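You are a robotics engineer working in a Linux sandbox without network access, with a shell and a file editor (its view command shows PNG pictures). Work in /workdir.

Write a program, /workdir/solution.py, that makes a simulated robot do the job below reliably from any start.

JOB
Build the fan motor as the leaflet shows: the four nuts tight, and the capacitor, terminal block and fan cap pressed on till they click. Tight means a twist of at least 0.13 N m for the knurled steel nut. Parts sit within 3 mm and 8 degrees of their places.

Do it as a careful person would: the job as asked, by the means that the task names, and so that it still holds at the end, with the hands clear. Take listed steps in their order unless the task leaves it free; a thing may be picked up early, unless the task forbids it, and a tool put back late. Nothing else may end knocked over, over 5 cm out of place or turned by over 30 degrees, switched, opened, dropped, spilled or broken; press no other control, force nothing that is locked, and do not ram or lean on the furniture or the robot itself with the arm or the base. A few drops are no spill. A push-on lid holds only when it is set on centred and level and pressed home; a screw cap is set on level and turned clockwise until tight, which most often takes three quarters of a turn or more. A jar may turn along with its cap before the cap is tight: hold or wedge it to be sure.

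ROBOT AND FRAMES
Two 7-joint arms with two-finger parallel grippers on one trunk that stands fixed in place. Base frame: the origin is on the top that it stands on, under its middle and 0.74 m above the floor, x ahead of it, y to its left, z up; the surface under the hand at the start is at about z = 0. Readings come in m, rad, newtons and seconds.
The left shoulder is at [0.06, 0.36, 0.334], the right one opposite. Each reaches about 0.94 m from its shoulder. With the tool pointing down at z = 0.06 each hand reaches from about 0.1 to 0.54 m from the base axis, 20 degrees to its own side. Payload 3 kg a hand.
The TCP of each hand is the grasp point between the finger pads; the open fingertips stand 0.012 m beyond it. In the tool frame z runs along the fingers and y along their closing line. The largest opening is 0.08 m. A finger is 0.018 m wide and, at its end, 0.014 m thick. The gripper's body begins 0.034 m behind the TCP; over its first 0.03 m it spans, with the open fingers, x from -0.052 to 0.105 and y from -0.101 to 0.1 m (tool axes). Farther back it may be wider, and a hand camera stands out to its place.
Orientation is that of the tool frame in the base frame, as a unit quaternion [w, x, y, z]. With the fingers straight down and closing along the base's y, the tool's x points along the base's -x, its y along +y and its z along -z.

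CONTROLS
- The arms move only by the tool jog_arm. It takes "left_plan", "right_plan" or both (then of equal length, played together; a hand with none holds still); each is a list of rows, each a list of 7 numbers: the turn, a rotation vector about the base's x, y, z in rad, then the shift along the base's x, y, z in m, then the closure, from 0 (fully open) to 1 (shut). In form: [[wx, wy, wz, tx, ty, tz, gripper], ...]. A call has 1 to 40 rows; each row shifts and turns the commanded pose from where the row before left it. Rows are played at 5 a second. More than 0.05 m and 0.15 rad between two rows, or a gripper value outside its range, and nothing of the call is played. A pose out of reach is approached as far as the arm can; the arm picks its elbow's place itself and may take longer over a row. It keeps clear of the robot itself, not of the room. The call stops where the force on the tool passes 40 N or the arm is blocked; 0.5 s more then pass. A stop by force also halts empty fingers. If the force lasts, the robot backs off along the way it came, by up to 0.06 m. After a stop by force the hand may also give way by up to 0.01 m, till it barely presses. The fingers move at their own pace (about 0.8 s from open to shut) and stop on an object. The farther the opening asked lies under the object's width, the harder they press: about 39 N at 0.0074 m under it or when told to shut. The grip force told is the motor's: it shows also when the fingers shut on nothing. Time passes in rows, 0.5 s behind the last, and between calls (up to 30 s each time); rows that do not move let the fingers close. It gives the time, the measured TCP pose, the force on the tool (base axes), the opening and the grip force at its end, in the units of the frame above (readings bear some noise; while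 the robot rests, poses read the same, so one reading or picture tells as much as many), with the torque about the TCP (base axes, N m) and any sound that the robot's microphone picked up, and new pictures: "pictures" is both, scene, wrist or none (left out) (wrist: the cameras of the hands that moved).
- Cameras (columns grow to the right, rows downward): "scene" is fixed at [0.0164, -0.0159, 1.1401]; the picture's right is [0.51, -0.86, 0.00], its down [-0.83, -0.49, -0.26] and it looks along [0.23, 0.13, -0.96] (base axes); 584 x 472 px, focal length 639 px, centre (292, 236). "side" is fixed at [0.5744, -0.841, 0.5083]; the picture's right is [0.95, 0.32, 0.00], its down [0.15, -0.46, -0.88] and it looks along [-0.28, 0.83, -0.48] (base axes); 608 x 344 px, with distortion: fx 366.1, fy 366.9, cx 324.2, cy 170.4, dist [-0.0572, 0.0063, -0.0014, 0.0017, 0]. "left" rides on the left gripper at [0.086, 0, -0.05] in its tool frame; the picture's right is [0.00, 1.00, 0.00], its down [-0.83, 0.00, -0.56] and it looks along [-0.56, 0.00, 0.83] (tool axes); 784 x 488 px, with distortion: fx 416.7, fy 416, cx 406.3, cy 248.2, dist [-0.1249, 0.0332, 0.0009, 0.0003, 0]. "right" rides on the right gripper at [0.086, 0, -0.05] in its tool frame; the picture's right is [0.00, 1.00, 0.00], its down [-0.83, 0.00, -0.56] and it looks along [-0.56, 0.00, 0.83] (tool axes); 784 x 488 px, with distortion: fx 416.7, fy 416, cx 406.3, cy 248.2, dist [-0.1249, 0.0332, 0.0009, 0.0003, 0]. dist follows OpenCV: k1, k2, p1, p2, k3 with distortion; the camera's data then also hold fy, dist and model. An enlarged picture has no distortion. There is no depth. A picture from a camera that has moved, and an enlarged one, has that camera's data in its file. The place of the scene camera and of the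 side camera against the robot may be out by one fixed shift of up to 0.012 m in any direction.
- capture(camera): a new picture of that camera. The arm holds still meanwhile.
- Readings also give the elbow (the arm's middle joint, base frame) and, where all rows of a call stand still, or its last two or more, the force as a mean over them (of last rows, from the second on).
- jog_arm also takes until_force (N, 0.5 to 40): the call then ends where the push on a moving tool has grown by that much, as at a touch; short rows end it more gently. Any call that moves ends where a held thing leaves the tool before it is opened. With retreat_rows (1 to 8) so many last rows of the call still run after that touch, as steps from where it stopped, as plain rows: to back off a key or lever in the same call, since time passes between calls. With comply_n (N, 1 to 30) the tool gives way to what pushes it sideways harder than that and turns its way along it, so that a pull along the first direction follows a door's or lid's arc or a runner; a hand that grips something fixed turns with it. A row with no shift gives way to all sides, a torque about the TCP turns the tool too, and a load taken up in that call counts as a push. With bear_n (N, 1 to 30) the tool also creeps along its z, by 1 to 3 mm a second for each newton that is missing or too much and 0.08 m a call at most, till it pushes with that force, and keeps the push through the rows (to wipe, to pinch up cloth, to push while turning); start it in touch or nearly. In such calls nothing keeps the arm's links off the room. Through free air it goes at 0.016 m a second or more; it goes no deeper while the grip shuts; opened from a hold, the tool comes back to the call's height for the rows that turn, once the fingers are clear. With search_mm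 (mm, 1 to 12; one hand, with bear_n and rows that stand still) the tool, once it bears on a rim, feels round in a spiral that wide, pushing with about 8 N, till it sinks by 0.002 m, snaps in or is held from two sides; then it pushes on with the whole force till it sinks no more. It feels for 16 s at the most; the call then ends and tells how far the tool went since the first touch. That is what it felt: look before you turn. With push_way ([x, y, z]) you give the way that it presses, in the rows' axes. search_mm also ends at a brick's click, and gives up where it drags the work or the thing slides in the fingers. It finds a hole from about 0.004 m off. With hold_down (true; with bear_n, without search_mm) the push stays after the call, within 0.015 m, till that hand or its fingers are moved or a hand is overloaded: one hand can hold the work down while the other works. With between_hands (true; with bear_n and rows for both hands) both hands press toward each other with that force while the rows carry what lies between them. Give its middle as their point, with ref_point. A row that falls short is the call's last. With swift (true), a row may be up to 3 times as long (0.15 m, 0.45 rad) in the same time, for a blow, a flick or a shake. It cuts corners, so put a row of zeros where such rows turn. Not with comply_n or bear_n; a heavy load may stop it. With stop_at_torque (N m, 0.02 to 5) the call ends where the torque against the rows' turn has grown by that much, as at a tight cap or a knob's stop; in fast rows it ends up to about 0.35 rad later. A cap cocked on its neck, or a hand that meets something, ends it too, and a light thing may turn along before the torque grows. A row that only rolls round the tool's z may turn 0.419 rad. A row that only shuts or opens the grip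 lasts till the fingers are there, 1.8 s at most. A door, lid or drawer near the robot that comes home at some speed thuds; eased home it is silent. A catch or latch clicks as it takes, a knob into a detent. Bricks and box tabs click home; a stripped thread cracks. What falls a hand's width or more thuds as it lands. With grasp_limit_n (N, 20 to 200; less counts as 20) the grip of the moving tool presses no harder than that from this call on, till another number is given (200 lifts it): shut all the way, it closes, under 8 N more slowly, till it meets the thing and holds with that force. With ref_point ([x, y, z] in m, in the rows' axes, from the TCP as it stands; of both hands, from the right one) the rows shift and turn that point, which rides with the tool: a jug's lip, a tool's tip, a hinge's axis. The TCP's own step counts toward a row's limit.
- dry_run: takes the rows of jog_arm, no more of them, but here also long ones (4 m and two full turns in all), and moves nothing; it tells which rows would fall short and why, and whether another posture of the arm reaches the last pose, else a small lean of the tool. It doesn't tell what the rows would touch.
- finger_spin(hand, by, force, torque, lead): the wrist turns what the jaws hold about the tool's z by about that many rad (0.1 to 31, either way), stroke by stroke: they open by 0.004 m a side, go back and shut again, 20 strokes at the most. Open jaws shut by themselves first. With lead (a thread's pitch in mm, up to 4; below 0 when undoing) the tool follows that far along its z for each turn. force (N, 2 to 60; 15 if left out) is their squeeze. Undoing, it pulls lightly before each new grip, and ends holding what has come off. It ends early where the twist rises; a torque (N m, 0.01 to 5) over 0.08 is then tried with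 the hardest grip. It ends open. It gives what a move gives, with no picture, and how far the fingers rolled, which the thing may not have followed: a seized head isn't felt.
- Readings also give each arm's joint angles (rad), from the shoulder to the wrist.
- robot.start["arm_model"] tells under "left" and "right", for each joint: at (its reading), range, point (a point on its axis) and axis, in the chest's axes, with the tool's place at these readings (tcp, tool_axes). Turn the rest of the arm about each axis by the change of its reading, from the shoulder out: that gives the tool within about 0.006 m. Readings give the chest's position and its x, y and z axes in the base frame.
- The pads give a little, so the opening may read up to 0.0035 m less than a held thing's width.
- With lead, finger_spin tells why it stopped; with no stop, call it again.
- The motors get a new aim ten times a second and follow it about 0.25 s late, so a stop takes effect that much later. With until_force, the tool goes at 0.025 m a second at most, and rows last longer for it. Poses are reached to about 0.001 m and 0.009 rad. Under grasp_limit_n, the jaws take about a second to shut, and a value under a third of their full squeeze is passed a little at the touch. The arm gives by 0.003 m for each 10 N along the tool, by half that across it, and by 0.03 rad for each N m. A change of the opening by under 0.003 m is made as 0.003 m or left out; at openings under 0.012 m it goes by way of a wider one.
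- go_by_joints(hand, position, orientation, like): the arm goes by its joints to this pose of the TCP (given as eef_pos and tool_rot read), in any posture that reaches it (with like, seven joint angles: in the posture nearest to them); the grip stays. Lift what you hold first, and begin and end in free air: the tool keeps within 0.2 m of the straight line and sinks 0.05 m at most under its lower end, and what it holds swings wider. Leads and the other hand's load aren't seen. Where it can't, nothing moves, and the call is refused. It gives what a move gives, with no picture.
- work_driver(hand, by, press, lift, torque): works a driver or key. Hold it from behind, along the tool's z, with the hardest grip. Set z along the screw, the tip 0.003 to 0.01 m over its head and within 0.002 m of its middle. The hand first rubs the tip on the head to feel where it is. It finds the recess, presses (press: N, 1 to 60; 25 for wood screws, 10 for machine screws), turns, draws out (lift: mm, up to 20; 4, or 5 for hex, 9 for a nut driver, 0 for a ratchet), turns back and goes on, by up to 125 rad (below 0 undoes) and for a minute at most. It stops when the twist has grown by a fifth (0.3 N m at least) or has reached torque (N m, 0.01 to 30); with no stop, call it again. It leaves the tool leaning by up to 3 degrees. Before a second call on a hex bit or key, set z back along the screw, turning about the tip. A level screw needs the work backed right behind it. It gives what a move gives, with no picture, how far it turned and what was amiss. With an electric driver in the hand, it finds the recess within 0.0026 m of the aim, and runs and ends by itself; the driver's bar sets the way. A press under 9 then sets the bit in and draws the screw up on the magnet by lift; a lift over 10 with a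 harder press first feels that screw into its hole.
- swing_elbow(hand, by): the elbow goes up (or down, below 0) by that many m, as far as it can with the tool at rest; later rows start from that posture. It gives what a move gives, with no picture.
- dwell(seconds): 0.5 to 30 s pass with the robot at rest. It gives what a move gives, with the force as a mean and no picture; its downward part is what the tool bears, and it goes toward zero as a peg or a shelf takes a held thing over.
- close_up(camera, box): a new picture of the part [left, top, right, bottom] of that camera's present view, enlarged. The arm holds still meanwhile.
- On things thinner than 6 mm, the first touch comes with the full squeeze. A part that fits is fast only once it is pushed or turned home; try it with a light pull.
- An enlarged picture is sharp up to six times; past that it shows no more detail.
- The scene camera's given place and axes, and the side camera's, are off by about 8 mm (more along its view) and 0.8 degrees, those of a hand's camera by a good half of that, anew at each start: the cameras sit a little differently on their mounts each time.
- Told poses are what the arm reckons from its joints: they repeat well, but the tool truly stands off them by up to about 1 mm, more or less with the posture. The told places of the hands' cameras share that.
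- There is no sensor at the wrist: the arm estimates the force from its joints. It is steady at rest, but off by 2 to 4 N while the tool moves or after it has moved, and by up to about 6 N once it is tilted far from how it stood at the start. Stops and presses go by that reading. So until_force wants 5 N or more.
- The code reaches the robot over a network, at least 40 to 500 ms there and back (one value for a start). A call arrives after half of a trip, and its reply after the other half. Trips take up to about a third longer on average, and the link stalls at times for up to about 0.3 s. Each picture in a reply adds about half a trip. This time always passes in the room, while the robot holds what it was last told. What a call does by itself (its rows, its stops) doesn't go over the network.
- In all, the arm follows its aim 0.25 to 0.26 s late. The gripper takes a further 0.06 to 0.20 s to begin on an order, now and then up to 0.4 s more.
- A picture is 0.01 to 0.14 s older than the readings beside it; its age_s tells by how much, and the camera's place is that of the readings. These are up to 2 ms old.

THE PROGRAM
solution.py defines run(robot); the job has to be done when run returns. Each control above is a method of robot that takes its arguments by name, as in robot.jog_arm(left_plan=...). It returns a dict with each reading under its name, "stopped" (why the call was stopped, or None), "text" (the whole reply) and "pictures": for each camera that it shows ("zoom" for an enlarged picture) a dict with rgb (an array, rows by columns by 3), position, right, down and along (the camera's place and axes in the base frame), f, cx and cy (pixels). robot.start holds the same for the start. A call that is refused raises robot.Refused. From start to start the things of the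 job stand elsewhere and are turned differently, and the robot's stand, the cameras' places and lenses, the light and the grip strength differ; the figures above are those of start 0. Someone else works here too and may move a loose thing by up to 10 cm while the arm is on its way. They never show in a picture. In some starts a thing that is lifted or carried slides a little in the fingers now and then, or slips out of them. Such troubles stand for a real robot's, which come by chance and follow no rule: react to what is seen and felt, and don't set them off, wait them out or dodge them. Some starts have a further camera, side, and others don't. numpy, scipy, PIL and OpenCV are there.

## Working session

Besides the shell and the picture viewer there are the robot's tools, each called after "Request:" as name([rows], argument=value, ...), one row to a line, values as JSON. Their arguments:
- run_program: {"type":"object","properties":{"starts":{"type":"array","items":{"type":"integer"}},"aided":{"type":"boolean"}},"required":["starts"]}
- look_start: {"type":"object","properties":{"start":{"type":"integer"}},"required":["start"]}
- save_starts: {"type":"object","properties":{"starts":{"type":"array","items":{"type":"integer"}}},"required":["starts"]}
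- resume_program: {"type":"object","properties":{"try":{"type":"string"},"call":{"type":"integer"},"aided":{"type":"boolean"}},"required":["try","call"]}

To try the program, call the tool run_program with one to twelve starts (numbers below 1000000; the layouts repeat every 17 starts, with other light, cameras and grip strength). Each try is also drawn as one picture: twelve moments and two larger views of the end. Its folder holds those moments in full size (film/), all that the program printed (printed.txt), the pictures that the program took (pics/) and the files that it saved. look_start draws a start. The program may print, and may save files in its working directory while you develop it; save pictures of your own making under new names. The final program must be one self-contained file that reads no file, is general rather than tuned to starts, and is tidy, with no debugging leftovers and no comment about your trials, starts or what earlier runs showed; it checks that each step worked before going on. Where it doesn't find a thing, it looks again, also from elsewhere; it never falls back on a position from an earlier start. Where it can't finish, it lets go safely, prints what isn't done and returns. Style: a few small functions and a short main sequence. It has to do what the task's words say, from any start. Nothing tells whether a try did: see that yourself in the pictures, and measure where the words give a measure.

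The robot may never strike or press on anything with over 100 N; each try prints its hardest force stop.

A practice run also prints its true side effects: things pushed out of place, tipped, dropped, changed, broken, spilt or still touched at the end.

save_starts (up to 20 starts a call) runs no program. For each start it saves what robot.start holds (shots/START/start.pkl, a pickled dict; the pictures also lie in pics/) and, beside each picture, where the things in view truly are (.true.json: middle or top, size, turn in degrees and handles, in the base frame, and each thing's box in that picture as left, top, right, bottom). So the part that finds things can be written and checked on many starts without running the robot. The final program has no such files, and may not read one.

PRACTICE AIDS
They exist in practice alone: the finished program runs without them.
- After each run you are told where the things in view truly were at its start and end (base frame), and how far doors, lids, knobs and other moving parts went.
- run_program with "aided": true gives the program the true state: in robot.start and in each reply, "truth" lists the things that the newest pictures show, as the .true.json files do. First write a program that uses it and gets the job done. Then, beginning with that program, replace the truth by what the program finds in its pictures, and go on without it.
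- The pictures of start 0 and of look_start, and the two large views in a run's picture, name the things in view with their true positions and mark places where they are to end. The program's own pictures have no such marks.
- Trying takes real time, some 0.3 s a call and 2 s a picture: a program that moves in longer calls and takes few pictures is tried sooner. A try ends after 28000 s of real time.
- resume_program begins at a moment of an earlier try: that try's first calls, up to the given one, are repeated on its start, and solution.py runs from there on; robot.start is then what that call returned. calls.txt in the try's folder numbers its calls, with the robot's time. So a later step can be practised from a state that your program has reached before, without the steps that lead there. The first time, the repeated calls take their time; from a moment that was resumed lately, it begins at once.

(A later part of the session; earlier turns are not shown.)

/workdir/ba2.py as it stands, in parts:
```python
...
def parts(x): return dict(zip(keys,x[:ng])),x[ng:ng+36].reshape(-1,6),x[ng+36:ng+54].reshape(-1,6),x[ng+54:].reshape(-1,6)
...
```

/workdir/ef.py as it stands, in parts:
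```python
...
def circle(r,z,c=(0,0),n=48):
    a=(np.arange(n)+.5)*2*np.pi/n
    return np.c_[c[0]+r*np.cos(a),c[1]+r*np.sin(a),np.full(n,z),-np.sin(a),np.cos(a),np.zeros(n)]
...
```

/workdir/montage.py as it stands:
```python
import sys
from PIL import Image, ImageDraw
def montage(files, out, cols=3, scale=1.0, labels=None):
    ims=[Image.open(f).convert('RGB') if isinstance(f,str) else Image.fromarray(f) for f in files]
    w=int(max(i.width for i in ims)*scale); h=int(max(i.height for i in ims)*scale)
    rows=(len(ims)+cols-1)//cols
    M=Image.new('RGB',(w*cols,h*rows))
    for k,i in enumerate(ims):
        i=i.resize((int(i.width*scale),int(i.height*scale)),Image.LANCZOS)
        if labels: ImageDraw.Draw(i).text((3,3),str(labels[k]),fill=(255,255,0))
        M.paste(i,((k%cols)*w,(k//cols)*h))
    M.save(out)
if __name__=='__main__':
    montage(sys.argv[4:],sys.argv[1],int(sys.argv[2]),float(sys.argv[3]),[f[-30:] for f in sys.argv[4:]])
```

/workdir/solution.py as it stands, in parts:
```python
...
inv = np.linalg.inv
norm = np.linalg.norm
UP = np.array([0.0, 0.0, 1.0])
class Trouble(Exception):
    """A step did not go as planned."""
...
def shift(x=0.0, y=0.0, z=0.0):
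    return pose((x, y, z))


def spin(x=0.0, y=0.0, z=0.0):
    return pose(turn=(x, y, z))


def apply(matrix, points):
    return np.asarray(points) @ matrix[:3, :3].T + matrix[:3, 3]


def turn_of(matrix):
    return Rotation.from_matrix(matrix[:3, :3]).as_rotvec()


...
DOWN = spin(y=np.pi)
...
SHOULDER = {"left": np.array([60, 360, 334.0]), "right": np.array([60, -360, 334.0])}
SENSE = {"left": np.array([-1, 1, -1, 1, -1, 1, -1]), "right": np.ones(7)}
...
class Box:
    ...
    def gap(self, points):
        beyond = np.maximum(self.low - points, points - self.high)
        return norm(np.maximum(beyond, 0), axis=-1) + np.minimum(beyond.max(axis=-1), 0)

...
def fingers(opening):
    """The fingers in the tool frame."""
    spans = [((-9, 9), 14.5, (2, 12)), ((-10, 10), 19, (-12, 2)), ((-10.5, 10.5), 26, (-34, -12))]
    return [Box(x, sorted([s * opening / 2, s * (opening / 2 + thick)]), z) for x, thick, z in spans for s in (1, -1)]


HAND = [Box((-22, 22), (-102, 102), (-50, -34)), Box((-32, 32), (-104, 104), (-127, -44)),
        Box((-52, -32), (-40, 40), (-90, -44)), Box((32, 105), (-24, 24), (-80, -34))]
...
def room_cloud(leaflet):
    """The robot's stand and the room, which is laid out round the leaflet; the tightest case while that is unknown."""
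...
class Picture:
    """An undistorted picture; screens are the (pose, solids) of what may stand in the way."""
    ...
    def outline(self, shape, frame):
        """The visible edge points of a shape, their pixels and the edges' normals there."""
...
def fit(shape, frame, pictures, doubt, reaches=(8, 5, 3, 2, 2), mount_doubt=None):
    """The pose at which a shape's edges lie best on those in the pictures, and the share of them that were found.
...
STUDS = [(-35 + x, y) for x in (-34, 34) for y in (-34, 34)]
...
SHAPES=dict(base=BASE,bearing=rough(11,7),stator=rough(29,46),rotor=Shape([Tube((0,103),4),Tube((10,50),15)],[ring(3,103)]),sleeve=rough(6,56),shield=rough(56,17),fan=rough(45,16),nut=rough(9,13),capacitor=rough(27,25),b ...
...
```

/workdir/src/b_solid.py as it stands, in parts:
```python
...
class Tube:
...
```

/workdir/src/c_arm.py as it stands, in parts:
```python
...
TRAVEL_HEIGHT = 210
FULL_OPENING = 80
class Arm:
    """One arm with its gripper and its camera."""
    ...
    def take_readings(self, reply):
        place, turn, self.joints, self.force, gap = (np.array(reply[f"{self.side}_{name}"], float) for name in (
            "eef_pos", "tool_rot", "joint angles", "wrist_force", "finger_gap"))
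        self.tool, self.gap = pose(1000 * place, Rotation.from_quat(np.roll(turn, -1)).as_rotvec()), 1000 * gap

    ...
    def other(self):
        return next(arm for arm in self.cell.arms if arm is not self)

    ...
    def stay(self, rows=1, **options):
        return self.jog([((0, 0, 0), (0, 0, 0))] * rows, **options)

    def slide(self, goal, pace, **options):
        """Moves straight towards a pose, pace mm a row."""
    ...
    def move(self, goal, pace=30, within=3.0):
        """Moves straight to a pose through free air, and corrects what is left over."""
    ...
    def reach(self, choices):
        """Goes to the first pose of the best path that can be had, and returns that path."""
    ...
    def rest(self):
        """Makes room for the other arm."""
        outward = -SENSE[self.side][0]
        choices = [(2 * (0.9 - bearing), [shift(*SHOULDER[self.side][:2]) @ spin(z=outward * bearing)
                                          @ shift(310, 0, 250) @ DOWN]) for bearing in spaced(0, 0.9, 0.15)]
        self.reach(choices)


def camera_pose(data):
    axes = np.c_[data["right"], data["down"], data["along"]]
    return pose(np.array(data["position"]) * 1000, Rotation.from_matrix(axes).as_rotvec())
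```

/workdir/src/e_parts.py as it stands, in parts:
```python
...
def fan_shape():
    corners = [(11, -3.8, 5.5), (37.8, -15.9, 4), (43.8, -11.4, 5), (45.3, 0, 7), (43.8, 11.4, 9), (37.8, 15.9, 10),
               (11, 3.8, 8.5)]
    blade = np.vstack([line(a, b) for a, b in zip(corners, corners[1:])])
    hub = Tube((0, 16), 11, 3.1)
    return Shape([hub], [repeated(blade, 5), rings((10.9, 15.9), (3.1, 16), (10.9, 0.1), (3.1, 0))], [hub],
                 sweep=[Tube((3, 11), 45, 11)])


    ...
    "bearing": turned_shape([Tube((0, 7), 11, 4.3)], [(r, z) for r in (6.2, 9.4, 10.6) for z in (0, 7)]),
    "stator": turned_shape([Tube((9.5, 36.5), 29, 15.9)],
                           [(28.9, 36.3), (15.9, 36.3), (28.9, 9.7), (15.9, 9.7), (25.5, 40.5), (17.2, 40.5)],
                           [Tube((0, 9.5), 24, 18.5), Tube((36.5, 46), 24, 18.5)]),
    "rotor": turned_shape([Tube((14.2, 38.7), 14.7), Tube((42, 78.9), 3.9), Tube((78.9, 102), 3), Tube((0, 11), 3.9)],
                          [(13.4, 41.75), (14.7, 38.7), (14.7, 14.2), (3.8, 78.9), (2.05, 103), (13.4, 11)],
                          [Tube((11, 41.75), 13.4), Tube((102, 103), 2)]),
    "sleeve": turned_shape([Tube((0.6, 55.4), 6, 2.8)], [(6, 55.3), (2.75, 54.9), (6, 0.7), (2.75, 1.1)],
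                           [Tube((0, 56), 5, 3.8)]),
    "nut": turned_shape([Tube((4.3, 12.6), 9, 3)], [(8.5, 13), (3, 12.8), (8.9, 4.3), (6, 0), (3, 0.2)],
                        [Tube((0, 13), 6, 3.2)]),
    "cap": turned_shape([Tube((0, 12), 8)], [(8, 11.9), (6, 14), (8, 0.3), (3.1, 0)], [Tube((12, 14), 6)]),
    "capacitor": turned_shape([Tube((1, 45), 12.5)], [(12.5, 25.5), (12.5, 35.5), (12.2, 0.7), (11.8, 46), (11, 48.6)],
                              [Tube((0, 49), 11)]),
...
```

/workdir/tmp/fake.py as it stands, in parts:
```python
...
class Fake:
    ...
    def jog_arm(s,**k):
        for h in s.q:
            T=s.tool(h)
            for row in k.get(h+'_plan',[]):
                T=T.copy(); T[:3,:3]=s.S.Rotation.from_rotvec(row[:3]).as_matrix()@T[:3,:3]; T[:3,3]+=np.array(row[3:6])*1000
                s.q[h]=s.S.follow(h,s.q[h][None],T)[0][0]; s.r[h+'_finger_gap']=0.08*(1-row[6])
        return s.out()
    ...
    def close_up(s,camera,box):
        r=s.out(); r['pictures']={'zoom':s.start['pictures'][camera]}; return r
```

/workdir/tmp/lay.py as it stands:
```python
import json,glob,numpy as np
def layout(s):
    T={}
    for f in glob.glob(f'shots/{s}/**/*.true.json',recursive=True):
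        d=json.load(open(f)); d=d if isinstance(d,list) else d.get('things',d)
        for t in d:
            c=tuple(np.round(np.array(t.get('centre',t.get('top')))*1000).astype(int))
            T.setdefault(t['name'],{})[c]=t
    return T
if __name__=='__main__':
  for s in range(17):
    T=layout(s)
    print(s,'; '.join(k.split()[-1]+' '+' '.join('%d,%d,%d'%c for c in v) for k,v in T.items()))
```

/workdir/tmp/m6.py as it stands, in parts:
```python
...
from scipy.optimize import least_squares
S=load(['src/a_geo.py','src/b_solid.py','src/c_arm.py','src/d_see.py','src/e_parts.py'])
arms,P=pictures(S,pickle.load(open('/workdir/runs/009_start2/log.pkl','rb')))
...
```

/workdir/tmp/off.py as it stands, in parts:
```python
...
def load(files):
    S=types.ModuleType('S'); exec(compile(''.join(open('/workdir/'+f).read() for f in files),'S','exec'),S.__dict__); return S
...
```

```bash
cd /workdir; ls pics shots/0 shots/0/* runs/010_start0 runs/010_start0/pics | head -70
```

```text
shots/0/start.pkl

pics:

runs/010_start0:
calls.txt
film
film.png
log.pkl
pics
printed.txt
solution.py

runs/010_start0/pics:
000_left.json
000_left.png
000_right.json
000_right.png
000_scene.json
000_scene.png
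000_side.json
000_side.png
006_zoom.json
006_zoom.png
010_zoom.json
010_zoom.png
012_zoom.json
012_zoom.png
016_zoom.json
016_zoom.png
018_zoom.json
018_zoom.png
023_zoom.json
023_zoom.png
027_zoom.json
027_zoom.png
029_zoom.json
029_zoom.png
032_zoom.json
032_zoom.png
040_zoom.json
040_zoom.png
044_zoom.json
044_zoom.png
046_zoom.json
046_zoom.png
050_zoom.json
050_zoom.png
052_zoom.json
052_zoom.png
055_zoom.json
055_zoom.png
058_zoom.json
058_zoom.png
061_zoom.json
061_zoom.png
063_zoom.json
063_zoom.png

shots/0:
pics
start.pkl

shots/0/pics:
000_left.json
000_left.png
000_left.true.json
000_right.json
000_right.png
000_right.true.json
```

View /workdir/start0/pics/000_scene.png

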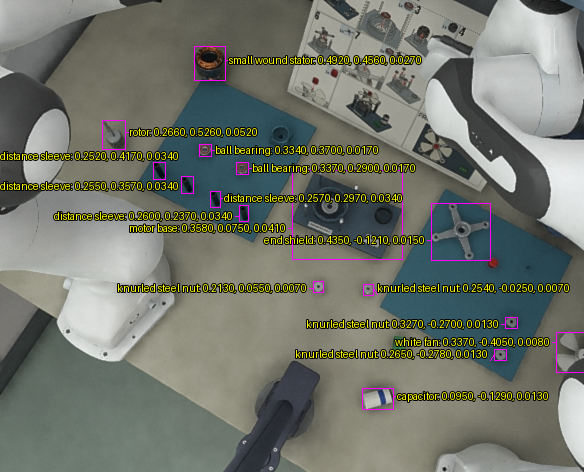

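```bash
cd /workdir && python3 - <<'E'
import re
s=open('src/e_parts.py').read()
s=s.replace("""    corners = [(11, -3.8, 5.5), (37.8, -15.9, 4), (43.8, -11.4, 5), (45.3, 0, 7), (43.8, 11.4, 9), (37.8, 15.9, 10),
               (11, 3.8, 8.5)]""","""    corners = [(10.6, -4.8, 3.3), (38.2, -16.6, 3.3), (44.3, -11.9, 3.3), (45.8, 0, 6.8), (44.3, 11.9, 10.3),
               (38.2, 16.6, 10.3), (10.6, 4.8, 10.3)]""")
s=s.replace("""[Tube((9.5, 36.5), 29, 15.9)],
                           [(28.9, 36.3), (15.9, 36.3), (28.9, 9.7), (15.9, 9.7), (25.5, 40.5), (17.2, 40.5)],
                           [Tube((0, 9.5), 24, 18.5)""","""[Tube((10, 36.4), 28.9, 15.9)],
                           [(28.8, 36.15), (15.9, 36.3), (28.8, 10.3), (15.1, 10.9), (25.4, 40.2), (17.1, 40.8)],
                           [Tube((0, 10), 24, 18.5)""")
s=s.replace("[(13.4, 41.75), (14.7, 38.7), (14.7, 14.2), (3.8, 78.9), (2.05, 103), (13.4, 11)]","[(13.45, 41.85), (14.7, 38.6), (14.65, 14.1), (3.87, 78.7), (2.1, 103), (13.4, 11)]")
s=s.replace("[(6, 55.3), (2.75, 54.9), (6, 0.7), (2.75, 1.1)]","[(6, 55.4), (2.7, 55.1), (6, 0.5), (2.7, 0.9)]")
s=s.replace("[(8.5, 13), (3, 12.8), (8.9, 4.3), (6, 0), (3, 0.2)]","[(8.5, 12.9), (2.85, 12.5), (9, 4.3), (6.3, 0), (2.85, 0.3)]")
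s=s.replace("[(8, 11.9), (6, 14), (8, 0.3), (3.1, 0)]","[(8, 11.9), (6, 13.9), (8.1, 0.4), (3.1, 0)]")
s=s.replace("[(12.5, 25.5), (12.5, 35.5), (12.2, 0.7), (11.8, 46), (11, 48.6)]","[(12.55, 25.6), (12.55, 35.6), (12.5, 0.6), (11.9, 45.7), (10.6, 48.7)]")
open('src/e_parts.py','w').write(s)
E
ls runs/010_start0/pics/*zoom.png | head -20; python3 montage.py tmp/a.png 2 0.9 runs/010_start0/pics/{006,010,012,016}_zoom.png runs/010_start0/pics/{040,044,046,050}_zoom.png; python3 tmp/lay.py | cut -c1-420
```

```text
runs/010_start0/pics/006_zoom.png
runs/010_start0/pics/010_zoom.png
runs/010_start0/pics/012_zoom.png
runs/010_start0/pics/016_zoom.png
runs/010_start0/pics/018_zoom.png
runs/010_start0/pics/023_zoom.png
runs/010_start0/pics/027_zoom.png
runs/010_start0/pics/029_zoom.png
runs/010_start0/pics/032_zoom.png
runs/010_start0/pics/040_zoom.png
runs/010_start0/pics/044_zoom.png
runs/010_start0/pics/046_zoom.png
runs/010_start0/pics/050_zoom.png
runs/010_start0/pics/052_zoom.png
runs/010_start0/pics/055_zoom.png
runs/010_start0/pics/058_zoom.png
runs/010_start0/pics/061_zoom.png
runs/010_start0/pics/063_zoom.png
0 base 358,75,41; bearing 334,370,17 337,290,17; stator 492,456,27; rotor 266,526,52; sleeve 252,417,34 255,357,34 257,297,34 260,237,34; shield 435,-121,15; fan 337,-405,8; nut 327,-270,13 254,-25,7 213,55,7 265,-278,13; capacitor 95,-129,13
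1 base 290,49,41; bearing 286,335,17 280,256,17; stator 429,372,29; rotor 410,-22,52; sleeve 209,391,34 205,331,34 201,271,34 197,211,34; shield 383,-152,15; fan 333,-410,8; nut 178,-270,7 308,-115,13 58,-212,7 215,-310,13; capacitor 129,3,13
2 base 360,90,41; bearing 350,385,17 350,305,17; stator 394,563,23; rotor 547,369,52; sleeve 270,435,34 270,375,34 270,315,34 270,255,34; shield 421,-118,15; fan 423,-291,14; nut 227,135,7 307,-274,13 170,-180,7 265,-260,13; capacitor 214,-160,12
3 base 340,90,41; bearing 350,385,17 350,305,17; stator 396,226,29; rotor 206,202,52; sleeve 270,435,34 270,375,34 270,315,34 270,255,34; shield 233,-343,12; fan 413,-179,14; nut 237,138,7 99,-177,7 311,-217,13 255,-261,13; capacitor 322,-55,18
4 base 270,90,41; bearing 286,382,17 289,302,17; stator 391,145,23; rotor 356,238,58; sleeve 205,430,34 206,370,34 208,310,34 210,250,34; shield 385,-66,15; fan 257,-379,8; nut 166,72,7 306,-99,13 177,-220,7 215,-260,13; capacitor 262,-135,19
5 base 290,-10,41; bearing 299,293,17 294,213,17; stator 412,79,23; rotor 412,273,58; sleeve 222,347,34 218,287,34 215,227,34 212,167,34; shield 404,-67,9; fan 363,-464,8; nut 199,-111,7 199,2,7 353,-326,13 215,-360,13; capacitor 103,-173,13
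6 base 290,90,41; bearing 288,377,17 295,298,17; stator 447,426,27; rotor 370,358,58; sleeve 204,421,34 210,361,34 215,301,34 220,241,34; shield 411,-35,14; fan 385,-241,14; nut 129,-216,7 290,-234,13 152,25,7 217,-262,13; capacitor 176,151,13
7 base 366,-97,41; bearing 350,185,17 350,105,17; stator 156,-2,23; rotor 135,72,52; sleeve 270,235,34 270,175,34 270,115,34 270,55,34; shield 441,-473,15; fan 232,-576,8; nut 246,-130,7 275,-368,13 117,-226,7 271,-454,13; capacitor 127,-496,13
8 base 362,-13,41; bearing 329,270,17 327,190,17; stator 311,333,29; rotor 526,378,52; sleeve 250,322,34 249,262,34 247,202,34 246,142,34; shield 415,-257,15; fan 444,-452,8; nut 248,5,7 301,-289,13 165,-110,7 267,-365,13; capacitor 247,-183,18
9 base 277,46,41; bearing 300,335,17 300,255,17; stator 36,178,23; rotor 374,124,52; sleeve 220,385,34 220,325,34 220,265,34 220,205,34; shield 380,-147,15; fan 368,-328,14; nut 273,-98,13 201,-96,13 273,-327,13 218,-312,13; capacitor 73,-78,13
10 base 352,42,41; bearing 350,335,17 350,255,17; stator 218,399,27; rotor 151,234,52; sleeve 270,385,34 270,325,34 270,265,34 270,205,34; shield 418,-170,15; fan 370,-410,8; nut 136,9,7 254,80,7 262,-204,13 267,-308,13; capacitor 144,-229,13
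11 base 287,110,41; bearing 291,388,17 291,308,17; stator 422,475,28; rotor 398,28,52; sleeve 211,438,34 211,378,34 211,318,34 211,258,34; shield 375,-65,15; fan 329,-354,8; nut 131,135,7 157,86,7 179,24,7 215,-260,13; capacitor 132,-186,13
12 base 344,86,41; bearing 350,385,17 350,305,17; stator 540,415,23; rotor 81,224,52; sleeve 270,435,34 270,375,34 270,315,34 270,255,34; shield 461,-21,13; fan 366,-329,10; nut 309,-169,13 283,-41,13 255,14,7 265,-260,13; capacitor 231,135,13
13 base 364,5,41; bearing 330,314,17 322,235,17; stator 432,366,29; rotor 164,107,52; sleeve 255,372,34 249,312,34 243,253,34 238,193,34; shield 450,-184,15; fan 298,-473,8; nut 293,-227,13 294,-284,13 247,-70,7 265,-360,13; capacitor 316,-337,19
14 base 346,80,41; bearing 346,388,17 345,308,17; stator 435,452,29; rotor 365,210,52; sleeve 267,439,34 266,379,34 266,319,34 265,259,34; shield 417,-90,15; fan 433,-240,14; nut 196,24,7 336,-273,13 177,131,7 265,-260,13; capacitor 298,-140,19
15 base 354,90,41; bearing 337,413,17 329,334,17; stator 382,484,29; rotor 610,359,52; sleeve 262,471,34 256,411,34; shield 376,-373,9; fan 458,-99,14; nut 357,-207,13 265,-260,13; capacitor 403,-240,19; block 260,-23,7; cap 228,-249,10; leaflet 620,90,133; t-shirt 618,-291,46
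16 base 344,-14,41; bearing 326,273,17 322,194,17; stator 196,421,23; rotor 452,37,52; sleeve 249,328,34 246,268,34 243,208,34 239,148,34; shield 438,-223,15; fan 419,-407,14; nut 337,-182,13 86,-190,7 300,-270,13 267,-378,13; capacitor 239,1,13
```

View /workdir/tmp/a.png

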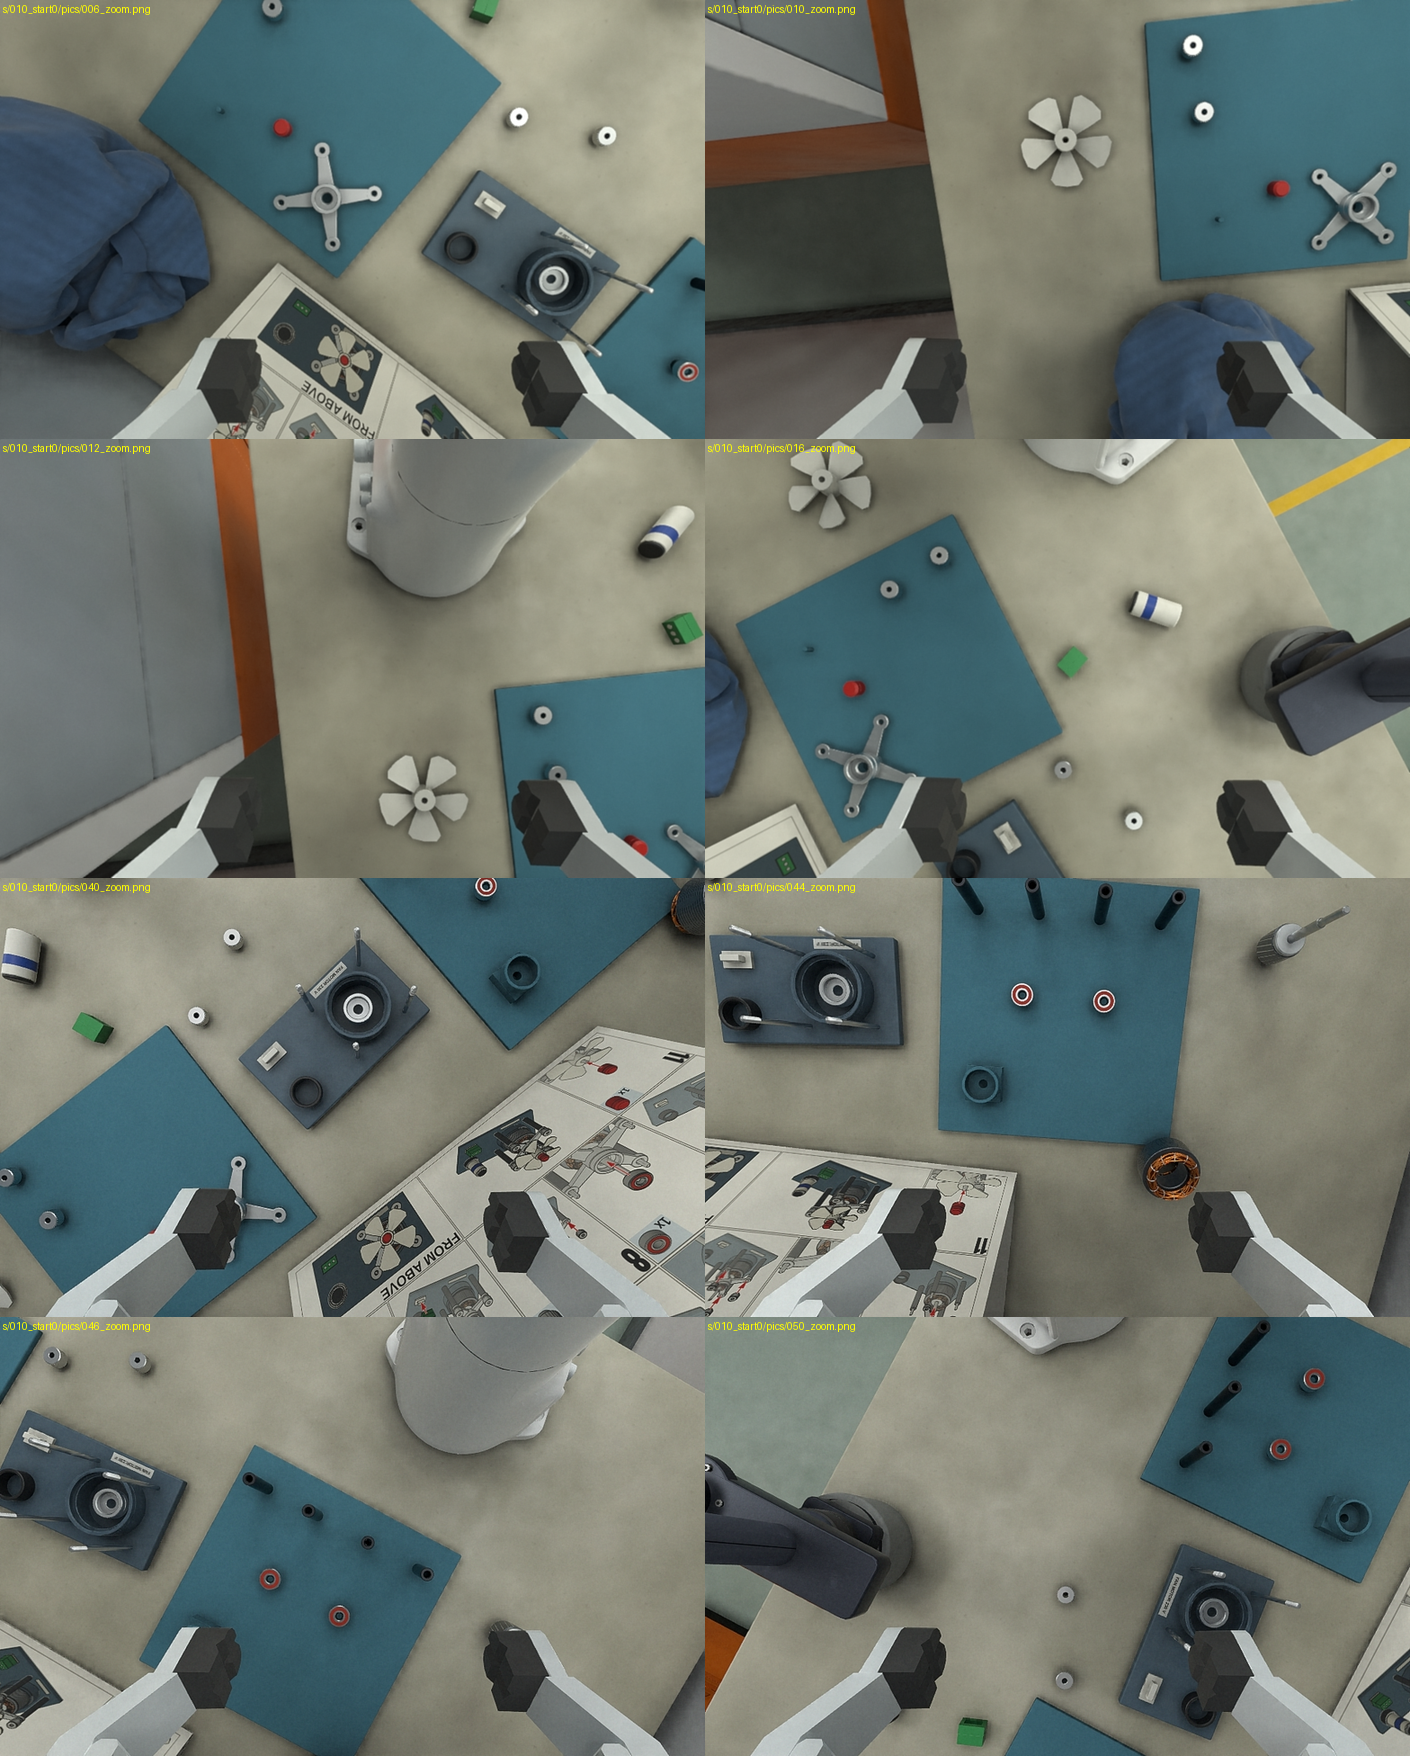

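```bash
cd /workdir && cat > src/f_cell.py <<'E'


# ---------------------------------------------------------------- the work place

class Part:
    def __init__(self, kind, frame):
        self.kind, self.shape, self.frame = kind, SHAPES[kind], frame
        self.in_hand, self.built = None, False

    @property
    def middle(self):
        return apply(self.frame, self.shape.middle)

    @property
    def cloud(self):
        return apply(self.frame, self.shape.cloud)


class Cell:
    """The robot and what is known about the things round it."""

    def __init__(self, robot):
        self.robot, self.room, self.parts, self.base = robot, room_cloud(None), [], None
        self.arms = [Arm(self, side) for side in ("left", "right")]
        self.at_work = None

    def standing(self, but=None):
        return [part for part in self.parts if part is not but and part.in_hand is None]

    def obstacles(self, but=None):
        return np.vstack([self.room] + [part.cloud for part in self.standing(but)])

    def call_on(self, arm):
        """Gives the table to one arm."""
        if self.at_work is not arm:
            arm.other.rest()
            self.at_work = arm

    def move_base(self, frame):
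        change = frame @ inv(self.base.frame)
        for part in self.parts:
            if part.built:
                part.frame = change @ part.frame


def look(arm, centre, radius):
    """An enlarged picture of what lies within a radius of a point."""
    lens, cell = arm.lens, arm.cell
    seen = apply(inv(arm.tool @ arm.told_mount @ arm.mount_error), centre)
    corners = seen + [[-1.6 * radius, -radius, 0], [1.6 * radius, radius, 0]]
    corners[:, :2] = np.clip(corners[:, :2] / seen[2], -1.2, 1.2) * seen[2]
    matrix = np.array([[lens["f"], 0, lens["cx"]], [0, lens["fy"], lens["cy"]], [0, 0, 1]])
    pixels = cv2.projectPoints(corners, np.zeros(3), np.zeros(3), matrix, np.array(lens["dist"]))[0].reshape(2, 2)
    size = np.array(lens["rgb"].shape[1::-1])
    half = np.clip((pixels[1] - pixels[0]) / 2, size / 12, size / 2)
    middle = np.clip(pixels.mean(axis=0), half, size - half)
    data = cell.robot.close_up(camera=arm.side, box=[int(v) for v in (*middle - half, *middle + half)])["pictures"]["zoom"]
    arm.tool = camera_pose(data) @ inv(arm.told_mount)
    screens = [(arm.tool, fingers(arm.gap))] + [(part.frame, part.shape.solids) for part in cell.standing()
                                                if norm(part.middle - centre) < radius + 120]
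    if arm.load:
        screens.append((arm.tool @ arm.load.in_hand, arm.load.shape.solids))
    return Picture(data, arm, screens)


def view_pose(arm, centre, yaw, pitch, distance):
    turned = spin(z=yaw) @ spin(y=pitch) @ DOWN
    return shift(*centre - apply(turned @ arm.told_mount, [0, 0, distance])) @ turned


def view(arm, centre, radius, distance, yaw=0.0, pitch=0.6, aside=0.0):
    """Looks at a point from about the given side; at yaw 0 the camera is on the shoulder's side."""
    arm.cell.call_on(arm)
    bearing, mirror = np.arctan2(*(centre - SHOULDER[arm.side])[1::-1]), SENSE[arm.side][0]
    changes = itertools.product((0, -0.4, 0.4), (0, 0.15, -0.15, 0.3, -0.3), (0, 30, -30), (0, -50, 50, -100, 100))
    arm.reach([(2 * abs(turn) + 3 * abs(tip) + abs(back) / 60 + abs(step) / 40,
                [view_pose(arm, centre, bearing + mirror * (yaw + turn), pitch + tip, distance + back)
                 @ shift(y=mirror * (aside + step))]) for turn, tip, back, step in changes])
    return look(arm, centre, radius)


def calibrate(arm):
    """Finds how the camera sits on the hand from several views of the base."""
    base, pictures = arm.cell.base, []
    for yaw, pitch, aside in ((0, 0.6, 100), (0, 0.6, -100), (-0.9, 0, 0), (1.1, 0, 0), (3.0, 0, 0)):
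        try:
            pictures.append(view(arm, base.middle - 15 * UP, 80, 250, yaw, pitch, aside))
        except Trouble:
            continue
    frame, score = fit(base.shape, base.frame, pictures, (3, 3, 1, 0.003, 0.003, 0.02), (24, 16, 12, 8, 5, 3, 2, 2),
                       (4, 4, 6, 0.012, 0.012, 0.012))
    log("calibrated", arm.side, len(pictures), score, vec(arm.mount_error), vec(frame))
    if score < 0.6:
        raise Trouble(f"the {arm.side} camera could not be calibrated")
    arm.cell.move_base(frame)
E
cat > tmp/dev.py <<'E'


np.set_printoptions(precision=2,suppress=True,linewidth=170)
import pickle,time
def vec(M): return np.r_[M[:3,3],turn_of(M)*1000]
SPY=[]
def log(*a): print(f'[{SPY[0].n} {SPY[0].time:.0f}s]' if SPY else '',*[round(float(x),2) if isinstance(x,(float,np.floating)) else x for x in a])
class Spy:
    def __init__(s,robot): s.robot=robot; s.start=robot.start; s.Refused=robot.Refused; s.n=0; s.time=0; SPY[:]=[s]
    def __getattr__(s,name):
        def call(**k):
            s.n+=1
            try: r=getattr(s.robot,name)(**k)
            except s.Refused as e: print('   > REFUSED',s.n,name,e); raise
            s.time=r.get('time_s',s.time); s.last=r
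            for l in r['text'].split('\n'):
                if l and name!='close_up' and not l.startswith(('time_s','left_','right_','chest','stops so','left joints allow','right joints allow','pictures','head','hardest')): print('   >',s.n,name,l[:400])
            return r
        return call
def overlay(p,items,name=''):
    im=np.ascontiguousarray(p.rgb.clip(0,255).astype(np.uint8))
    for shape,frame in items:
        for u in p.outline(shape,frame)[1]:
            if abs(u).max()<5000: cv2.circle(im,tuple((u*16).astype(int)),16,(255,255,0),-1,cv2.LINE_AA,4)
    cv2.imwrite(f'o{SPY[0].n:03d}{name}.jpg',im[...,::-1],[1,88])
def go_home(cell):
    plans = {}
    for arm in cell.arms:
        step = (np.array([350, SHOULDER[arm.side][1], 250]) - arm.tool[:3, 3]) / 1000
        plans[f"{arm.side}_plan"] = [[0, 0, 0, *map(float, step / 12), 0]] * 12
    r=cell.robot.jog_arm(**plans)
    for arm in cell.arms: arm.take_readings(r)
def truth_parts(cell):
    for t in cell.robot.start['truth']:
        k=t['name'].split()[-1]
        if k in SHAPES:
            c=np.array(t['centre'])*1000
            cell.parts.append(Part(k,shift(c[0],c[1],c[2]-SHAPES[k].height/2)@spin(z=np.radians(t['yaw']))))
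    cell.base=cell.parts[0]; cell.base.built=True
def save_state(cell,name):
    st=dict(parts=[(p.kind,p.frame,p.in_hand,p.built) for p in cell.parts],room=cell.room,
            arms={a.side:(a.told_mount,a.mount_error,a.opening,{k:(v if k!='rgb' else np.zeros(v.shape,np.uint8)[:,:,:1]) for k,v in a.lens.items()}) for a in cell.arms})
    st['room']=None
    pickle.dump(st,open(f'state{SPY[0].n:03d}_{name}.pkl','wb'))
E
cat > src/h_work.py <<'E'


# ---------------------------------------------------------------- picking and fitting

def yaws(count, first=0.0):
    return [spin(z=first + 2 * np.pi * k / count) for k in range(count)]


# Height of the tool point on the part, the part's width there, and the ways the hand may face on it.
GRIPS = {"bearing": (15, 22, yaws(24)), "stator": (38, 58, yaws(24)), "rotor": (75, 8, yaws(24)),
         "sleeve": (56, 12, yaws(24)), "shield": (19, 30, yaws(4, np.pi / 4)), "nut": (16, 18, yaws(24)),
         "block": (22, 15, yaws(2)), "capacitor": (46, 25, yaws(24)), "fan": (23, 22, yaws(24)), "cap": (18, 16, yaws(24))}


def hand_room(tool, opening, cloud):
    """How far the hand keeps from a cloud of points."""
    points = apply(inv(tool), cloud[norm(cloud - tool[:3, 3], axis=1) < 170])
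    return min([box.gap(points).min(initial=30) for box in fingers(opening) + HAND])


def overhead(tool):
    """The pose at travelling height from which a tool pose is approached."""
    return shift(z=TRAVEL_HEIGHT - tool[2, 3]) @ tool


def hand_choices(tools, opening, cloud):
    """Paths down to the given tool poses, the roomier the cheaper."""
    rooms = [min(hand_room(shift(z=z) @ tool, opening, cloud) for z in (0, 15, 40)) for tool in tools]
    return [(6 / room, [overhead(tool), tool]) for tool, room in zip(tools, rooms) if room > 0.5]


def nearest(tools, tool):
    return min(tools, key=lambda other: norm(turn_of(other @ inv(tool))))


def pick(arm, part):
    cell = arm.cell
    height, width, facings = GRIPS[part.kind]
    opening = min(width + 16, FULL_OPENING)
    cell.call_on(arm)

    def grips():
        return [part.frame @ shift(z=height) @ facing @ DOWN for facing in facings]

    arm.reach(hand_choices(grips(), opening, cell.obstacles(part)))
    pictures = [look(arm, part.middle, part.shape.radius + 10)]
    before=part.frame
    part.frame, score = fit(part.shape, part.frame, pictures, (3, 3, 1.5, 0.1, 0.1, 0.1), (24, 16, 12, 8, 5, 3, 2, 2))
    log("high", part.kind, score, vec(part.frame)); overlay(pictures[-1],[(part.shape,part.frame)])
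    arm.move(nearest(grips(), arm.tool) @ shift(z=-max(part.shape.height - height, 0) - 45))
    pictures.append(look(arm, part.middle, part.shape.radius + 5))
    part.frame, score = fit(part.shape, part.frame, pictures, (2, 2, 2, 0.1, 0.1, 0.1), (16, 12, 8, 5, 3, 2, 2))
    log("low", part.kind, score, vec(part.frame)); overlay(pictures[-1],[(part.shape,part.frame)])
    grip = nearest(grips(), arm.tool)
    arm.grip(opening)
    stopped = arm.slide(grip, 8, until_force=8)
    log("down", stopped, vec(inv(grip) @ arm.tool), arm.force)
    for k in range(2):
        arm.slide(grip, 8)
        log("corr", vec(inv(grip) @ arm.tool), arm.force)
    arm.grip(0, grasp_limit_n=40)
    log("grip", arm.gap, vec(inv(grip) @ arm.tool), arm.force)
    part.in_hand, arm.load = inv(arm.tool) @ part.frame, part
    check_load(arm)
    arm.move(arm.tool @ shift(z=-25), 8)
    check_load(arm)
    arm.move(overhead(arm.tool))


def check_load(arm):
    part = arm.load
    picture = look(arm, apply(arm.tool @ part.in_hand, part.shape.middle), part.shape.radius + 3)
    frame, score = fit(part.shape, arm.tool @ part.in_hand, [picture], (1, 1, 1, 0.03, 0.03, 0.03), (16, 12, 8, 5, 3, 2, 2))
    log("held", score, vec(inv(DOWN) @ part.in_hand), "->", vec(inv(DOWN) @ inv(arm.tool) @ frame), arm.gap); overlay(picture,[(part.shape,frame)])
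    return inv(arm.tool) @ frame


def check_base(arm):
    base = arm.cell.base
    picture = look(arm, base.middle - 15 * UP, 75)
    frame, score = fit(base.shape, base.frame, [picture], (2, 2, 0.5, 0.003, 0.003, 0.02), (12, 8, 5, 3, 2, 2))
    log("base", score, vec(frame)); overlay(picture,[(base.shape,frame)])
    arm.cell.move_base(frame)


def insert(arm, seat, entry, short, turns):
    """seat: place on the base; entry: how far above it the part is still free."""
    cell, part = arm.cell, arm.load
    width = GRIPS[part.kind][1]

    def tools():
        return [cell.base.frame @ seat @ turn @ inv(part.in_hand) for turn in turns]

    choices = hand_choices([shift(z=short) @ tool for tool in tools()], width + 4, cell.obstacles())
    log("choices", [round(6 / c[0], 1) for c in choices])
    arm.reach(choices)
    check_base(arm)
    arm.move(shift(z=entry + 6) @ nearest(tools(), arm.tool))
    check_base(arm)
    seen = check_load(arm)
    part.in_hand[1, 3] = seen[1, 3]
    tool = nearest(tools(), arm.tool)
    for k in range(2):
        arm.slide(shift(z=entry + 2) @ tool, 8)
        log("corr", vec(inv(shift(z=entry + 2) @ tool) @ arm.tool), arm.force)
    stopped = arm.slide(shift(z=short - 1) @ tool, 3, until_force=7)
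    log("in", stopped, vec(inv(tool) @ arm.tool), arm.force)
    if arm.tool[2, 3] > tool[2, 3] + short + 1.5:
        arm.stay(2, bear_n=10, search_mm=3)
        log("searched", vec(inv(tool) @ arm.tool), arm.force)
    check_load(arm)


def let_go(arm, seat):
    cell, part = arm.cell, arm.load
    turn = turn_of(inv(cell.base.frame @ seat) @ arm.tool @ part.in_hand)[2]
    arm.grip(arm.gap + 5)
    log("open", arm.gap, arm.force)
    part.frame, part.in_hand, part.built, arm.load = cell.base.frame @ seat @ spin(z=turn), None, True, None
    arm.move(shift(z=max(part.shape.height - GRIPS[part.kind][0], 0) + 45) @ arm.tool, 10)
    arm.grip(FULL_OPENING)
    picture = look(arm, part.middle, part.shape.radius + 10)
    frame, score = fit(part.shape, part.frame, [picture], (0.5, 0.5, 3, 0.03, 0.03, 0.03), (24, 16, 12, 8, 5, 3, 2, 2))
    log("built", part.kind, score, vec(inv(part.frame) @ frame)); overlay(picture,[(part.shape,frame)])
    arm.move(overhead(arm.tool))
    check_base(arm)
E
cat > tmp/x4.py <<'E'
def run(robot):
    cell=Cell(Spy(robot)); truth_parts(cell); go_home(cell); cell.room=room_cloud(shift(520,90))
    L,R=cell.arms
    calibrate(R); calibrate(L); save_state(cell,'cal')
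    of=lambda k:[p for p in cell.parts if p.kind==k]
    for part,seat,entry,short in [(of('bearing')[0],shift(*AXIS,17),16,2),(of('stator')[0],shift(*AXIS,12),72,0),(of('rotor')[0],shift(*AXIS,13),48,0)]+[(p,shift(*s,12),70,10) for p,s in zip(of('sleeve'),STUDS)]:
        log('=====',part.kind)
        pick(L,part); insert(L,seat,entry,short,yaws(24)); let_go(L,seat); save_state(cell,part.kind)
E
sed -i '/POSTURE/d' src/c_arm.py
cat > mk.sh <<'E'
#!/bin/bash
# dev build: sources + dev helpers + given experiment
cd /workdir; cat src/*.py tmp/dev.py "$@" > solution.py; python3 -m py_compile solution.py
E
chmod +x mk.sh; ./mk.sh tmp/x4.py; cat tmp/fake.py | head -60
```

```text
"""kinematics-only stand-in for the robot"""
import pickle,numpy as np,sys
sys.path.insert(0,'/workdir/tmp'); import lay
class Fake:
    class Refused(Exception): pass
    def __init__(s,S,start):
        s.S=S; s.start=pickle.load(open(f'/workdir/shots/{start}/start.pkl','rb')); s.r=dict(s.start); s.r['text']=''
        s.start['truth']=[t for v in lay.layout(start).values() for t in v.values()]
        s.start['truth'].sort(key=lambda t:t['name']!='motor base')
        s.q={h:np.array(s.start[h+'_joint angles']) for h in ('left','right')}; s.n=0; s.hops=0
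    def tool(s,h):
        p,R=s.S.link_frames(h,s.q[h])[-1]; T=np.eye(4); T[:3,:3]=R[0]; T[:3,3]=p[0]; return T
    def out(s):
        r=dict(s.r); s.n+=1
        for h in s.q:
            T=s.tool(h); r[h+'_eef_pos']=T[:3,3]/1000; r[h+'_tool_rot']=np.roll(s.S.Rotation.from_matrix(T[:3,:3]).as_quat(),1); r[h+'_joint angles']=s.q[h]
        return r
    def jog_arm(s,**k):
        for h in s.q:
            T=s.tool(h)
            for row in k.get(h+'_plan',[]):
                T=T.copy(); T[:3,:3]=s.S.Rotation.from_rotvec(row[:3]).as_matrix()@T[:3,:3]; T[:3,3]+=np.array(row[3:6])*1000
                s.q[h]=s.S.follow(h,s.q[h][None],T)[0][0]; s.r[h+'_finger_gap']=0.08*(1-row[6])
        return s.out()
    def go_by_joints(s,hand,position,orientation,like):
        s.q[hand]=np.array(like); s.hops+=1; return s.out()
    def close_up(s,camera,box):
        r=s.out(); r['pictures']={'zoom':s.start['pictures'][camera]}; return r
```

```bash
cd /workdir && sed -i "s/shift(\*AXIS,12),72,0/shift(*AXIS,12),24,0/" tmp/x4.py && ./mk.sh tmp/x4.py
```

```text
(no output)
```

Request:
run_program(starts=[2], aided=true)

```text
start 2: the program crashed; ended at 70 s after 44 calls; force stops 0; side effects: fm bearing is still touched; picture: runs/011_start2/film.png
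truly, at the start (base frame, m): motor base middle [0.36, 0.09, 0.041], turned -98.0 degrees; ball bearing middle [0.35, 0.385, 0.017], turned -90.0 degrees; ball bearing middle [0.35, 0.305, 0.017], turned -90.0 degrees; small wound stator middle [0.394, 0.563, 0.023], turned 147.0 degrees; rotor middle [0.547, 0.369, 0.052], turned -83.0 degrees; distance sleeve middle [0.27, 0.435, 0.034], turned -90.0 degrees; distance sleeve middle [0.27, 0.375, 0.034], turned -90.0 degrees; distance sleeve middle [0.27, 0.315, 0.034], turned -90.0 degrees; distance sleeve middle [0.27, 0.255, 0.034], turned -90.0 degrees; end shield middle [0.421, -0.118, 0.015], turned 78.0 degrees; white fan middle [0.423, -0.291, 0.014], turned 134.0 degrees; knurled steel nut middle [0.227, 0.135, 0.007], turned 74.0 degrees; knurled steel nut middle [0.307, -0.274, 0.013], turned 29.0 degrees; knurled steel nut middle [0.17, -0.18, 0.007], turned -167.0 degrees; knurled steel nut middle [0.265, -0.26, 0.013], turned -90.0 degrees; capacitor middle [0.214, -0.16, 0.012], turned -174.0 degrees
truly, at the end (base frame, m): motor base middle [0.36, 0.09, 0.041], turned -98.0 degrees; ball bearing middle [0.349, 0.385, 0.2], turned -90.0 degrees; ball bearing middle [0.35, 0.305, 0.017], turned -90.0 degrees; small wound stator middle [0.394, 0.563, 0.023], turned 147.0 degrees; rotor middle [0.547, 0.369, 0.052], turned -83.0 degrees; distance sleeve middle [0.27, 0.435, 0.034], turned -90.0 degrees; distance sleeve middle [0.27, 0.375, 0.034], turned -90.0 degrees; distance sleeve middle [0.27, 0.315, 0.034], turned -90.0 degrees; distance sleeve middle [0.27, 0.255, 0.034], turned -90.0 degrees; end shield middle [0.421, -0.118, 0.015], turned 78.0 degrees; white fan middle [0.423, -0.291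, 0.014], turned 134.0 degrees; knurled steel nut middle [0.227, 0.135, 0.007], turned 74.0 degrees; knurled steel nut middle [0.307, -0.274, 0.013], turned 29.0 degrees; knurled steel nut middle [0.17, -0.18, 0.007], turned -167.0 degrees; knurled steel nut middle [0.265, -0.26, 0.013], turned -90.0 degrees; capacitor middle [0.214, -0.16, 0.012], turned -174.0 degrees
[15 24s] calibrated right 5 0.84 [-0.93  0.66  5.7  -2.19 -1.91 -2.24] [  360.19    88.99    -0.94    -1.23    -1.21 -1715.4 ]
[29 47s] calibrated left 5 0.87 [ 1.86  0.46  8.21  4.8  -3.73  3.04] [  360.45    89.38    -1.2     -0.44    -2.21 -1714.89]
[29 47s] ===== bearing
[33 57s] high bearing 0.98 [  350.66   383.98    11.98     3.7    -18.78 -1570.68]
[35 59s] low bearing 0.88 [  350.46   384.14    11.46     6.6     -5.25 -1570.64]
[37 63s] down None [ 0.08 -0.36  0.46  5.27 -0.45  2.4 ] [ 1.6 -0.9  2.4]
[38 64s] corr [ 0.28 -0.02 -0.34  5.27 -0.45  2.4 ] [ 2.  -0.9  1.5]
[39 65s] corr [ 0.41 -0.21 -0.34 -7.35 -1.2   2.37] [ 1.7 -1.2  1.6]
[40 66s] grip 20.5 [ 0.41 -0.21 -0.24 -7.32 -1.23 -7.81] [ 1.6 -1.1  1.5]
[41 66s] held 0.27 [   0.39    0.09  -15.24   -3.13    8.39 2086.58] -> [   0.94   -0.04  -15.19  -10.19   -9.74 2086.6 ] 20.5
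[43 68s] held 0.29 [   0.39    0.09  -15.24   -3.13    8.39 2086.58] -> [   0.77   -0.07  -15.1    -8.84   -8.39 2086.61] 20.5
[44 70s] choices []
Traceback (most recent call last):
  File "solution.py", line 899, in run
    pick(L,part); insert(L,seat,entry,short,yaws(24)); let_go(L,seat); save_state(cell,part.kind)
                  ~~~~~~^^^^^^^^^^^^^^^^^^^^^^^^^^^^^
  File "solution.py", line 817, in insert
    arm.reach(choices)
    ~~~~~~~~~^^^^^^^^^
  File "solution.py", line 389, in reach
    raise Trouble(f"out of the {self.side} arm's reach")
<run_path>.Trouble: out of the left arm's reach
```

```bash
cd /workdir && tail -12 runs/011_start2/calls.txt | cut -c1-400; python3 montage.py tmp/a.png 2 0.8 runs/011_start2/o*.jpg
```

```text
33 57.4 s close_up
34 59.1 s jog_arm
35 59.2 s close_up
36 60.8 s jog_arm
37 63.3 s jog_arm
38 64.0 s jog_arm
39 64.8 s jog_arm
40 66.2 s jog_arm
41 66.3 s close_up
42 67.7 s jog_arm
43 67.8 s close_up
44 69.7 s jog_arm
```

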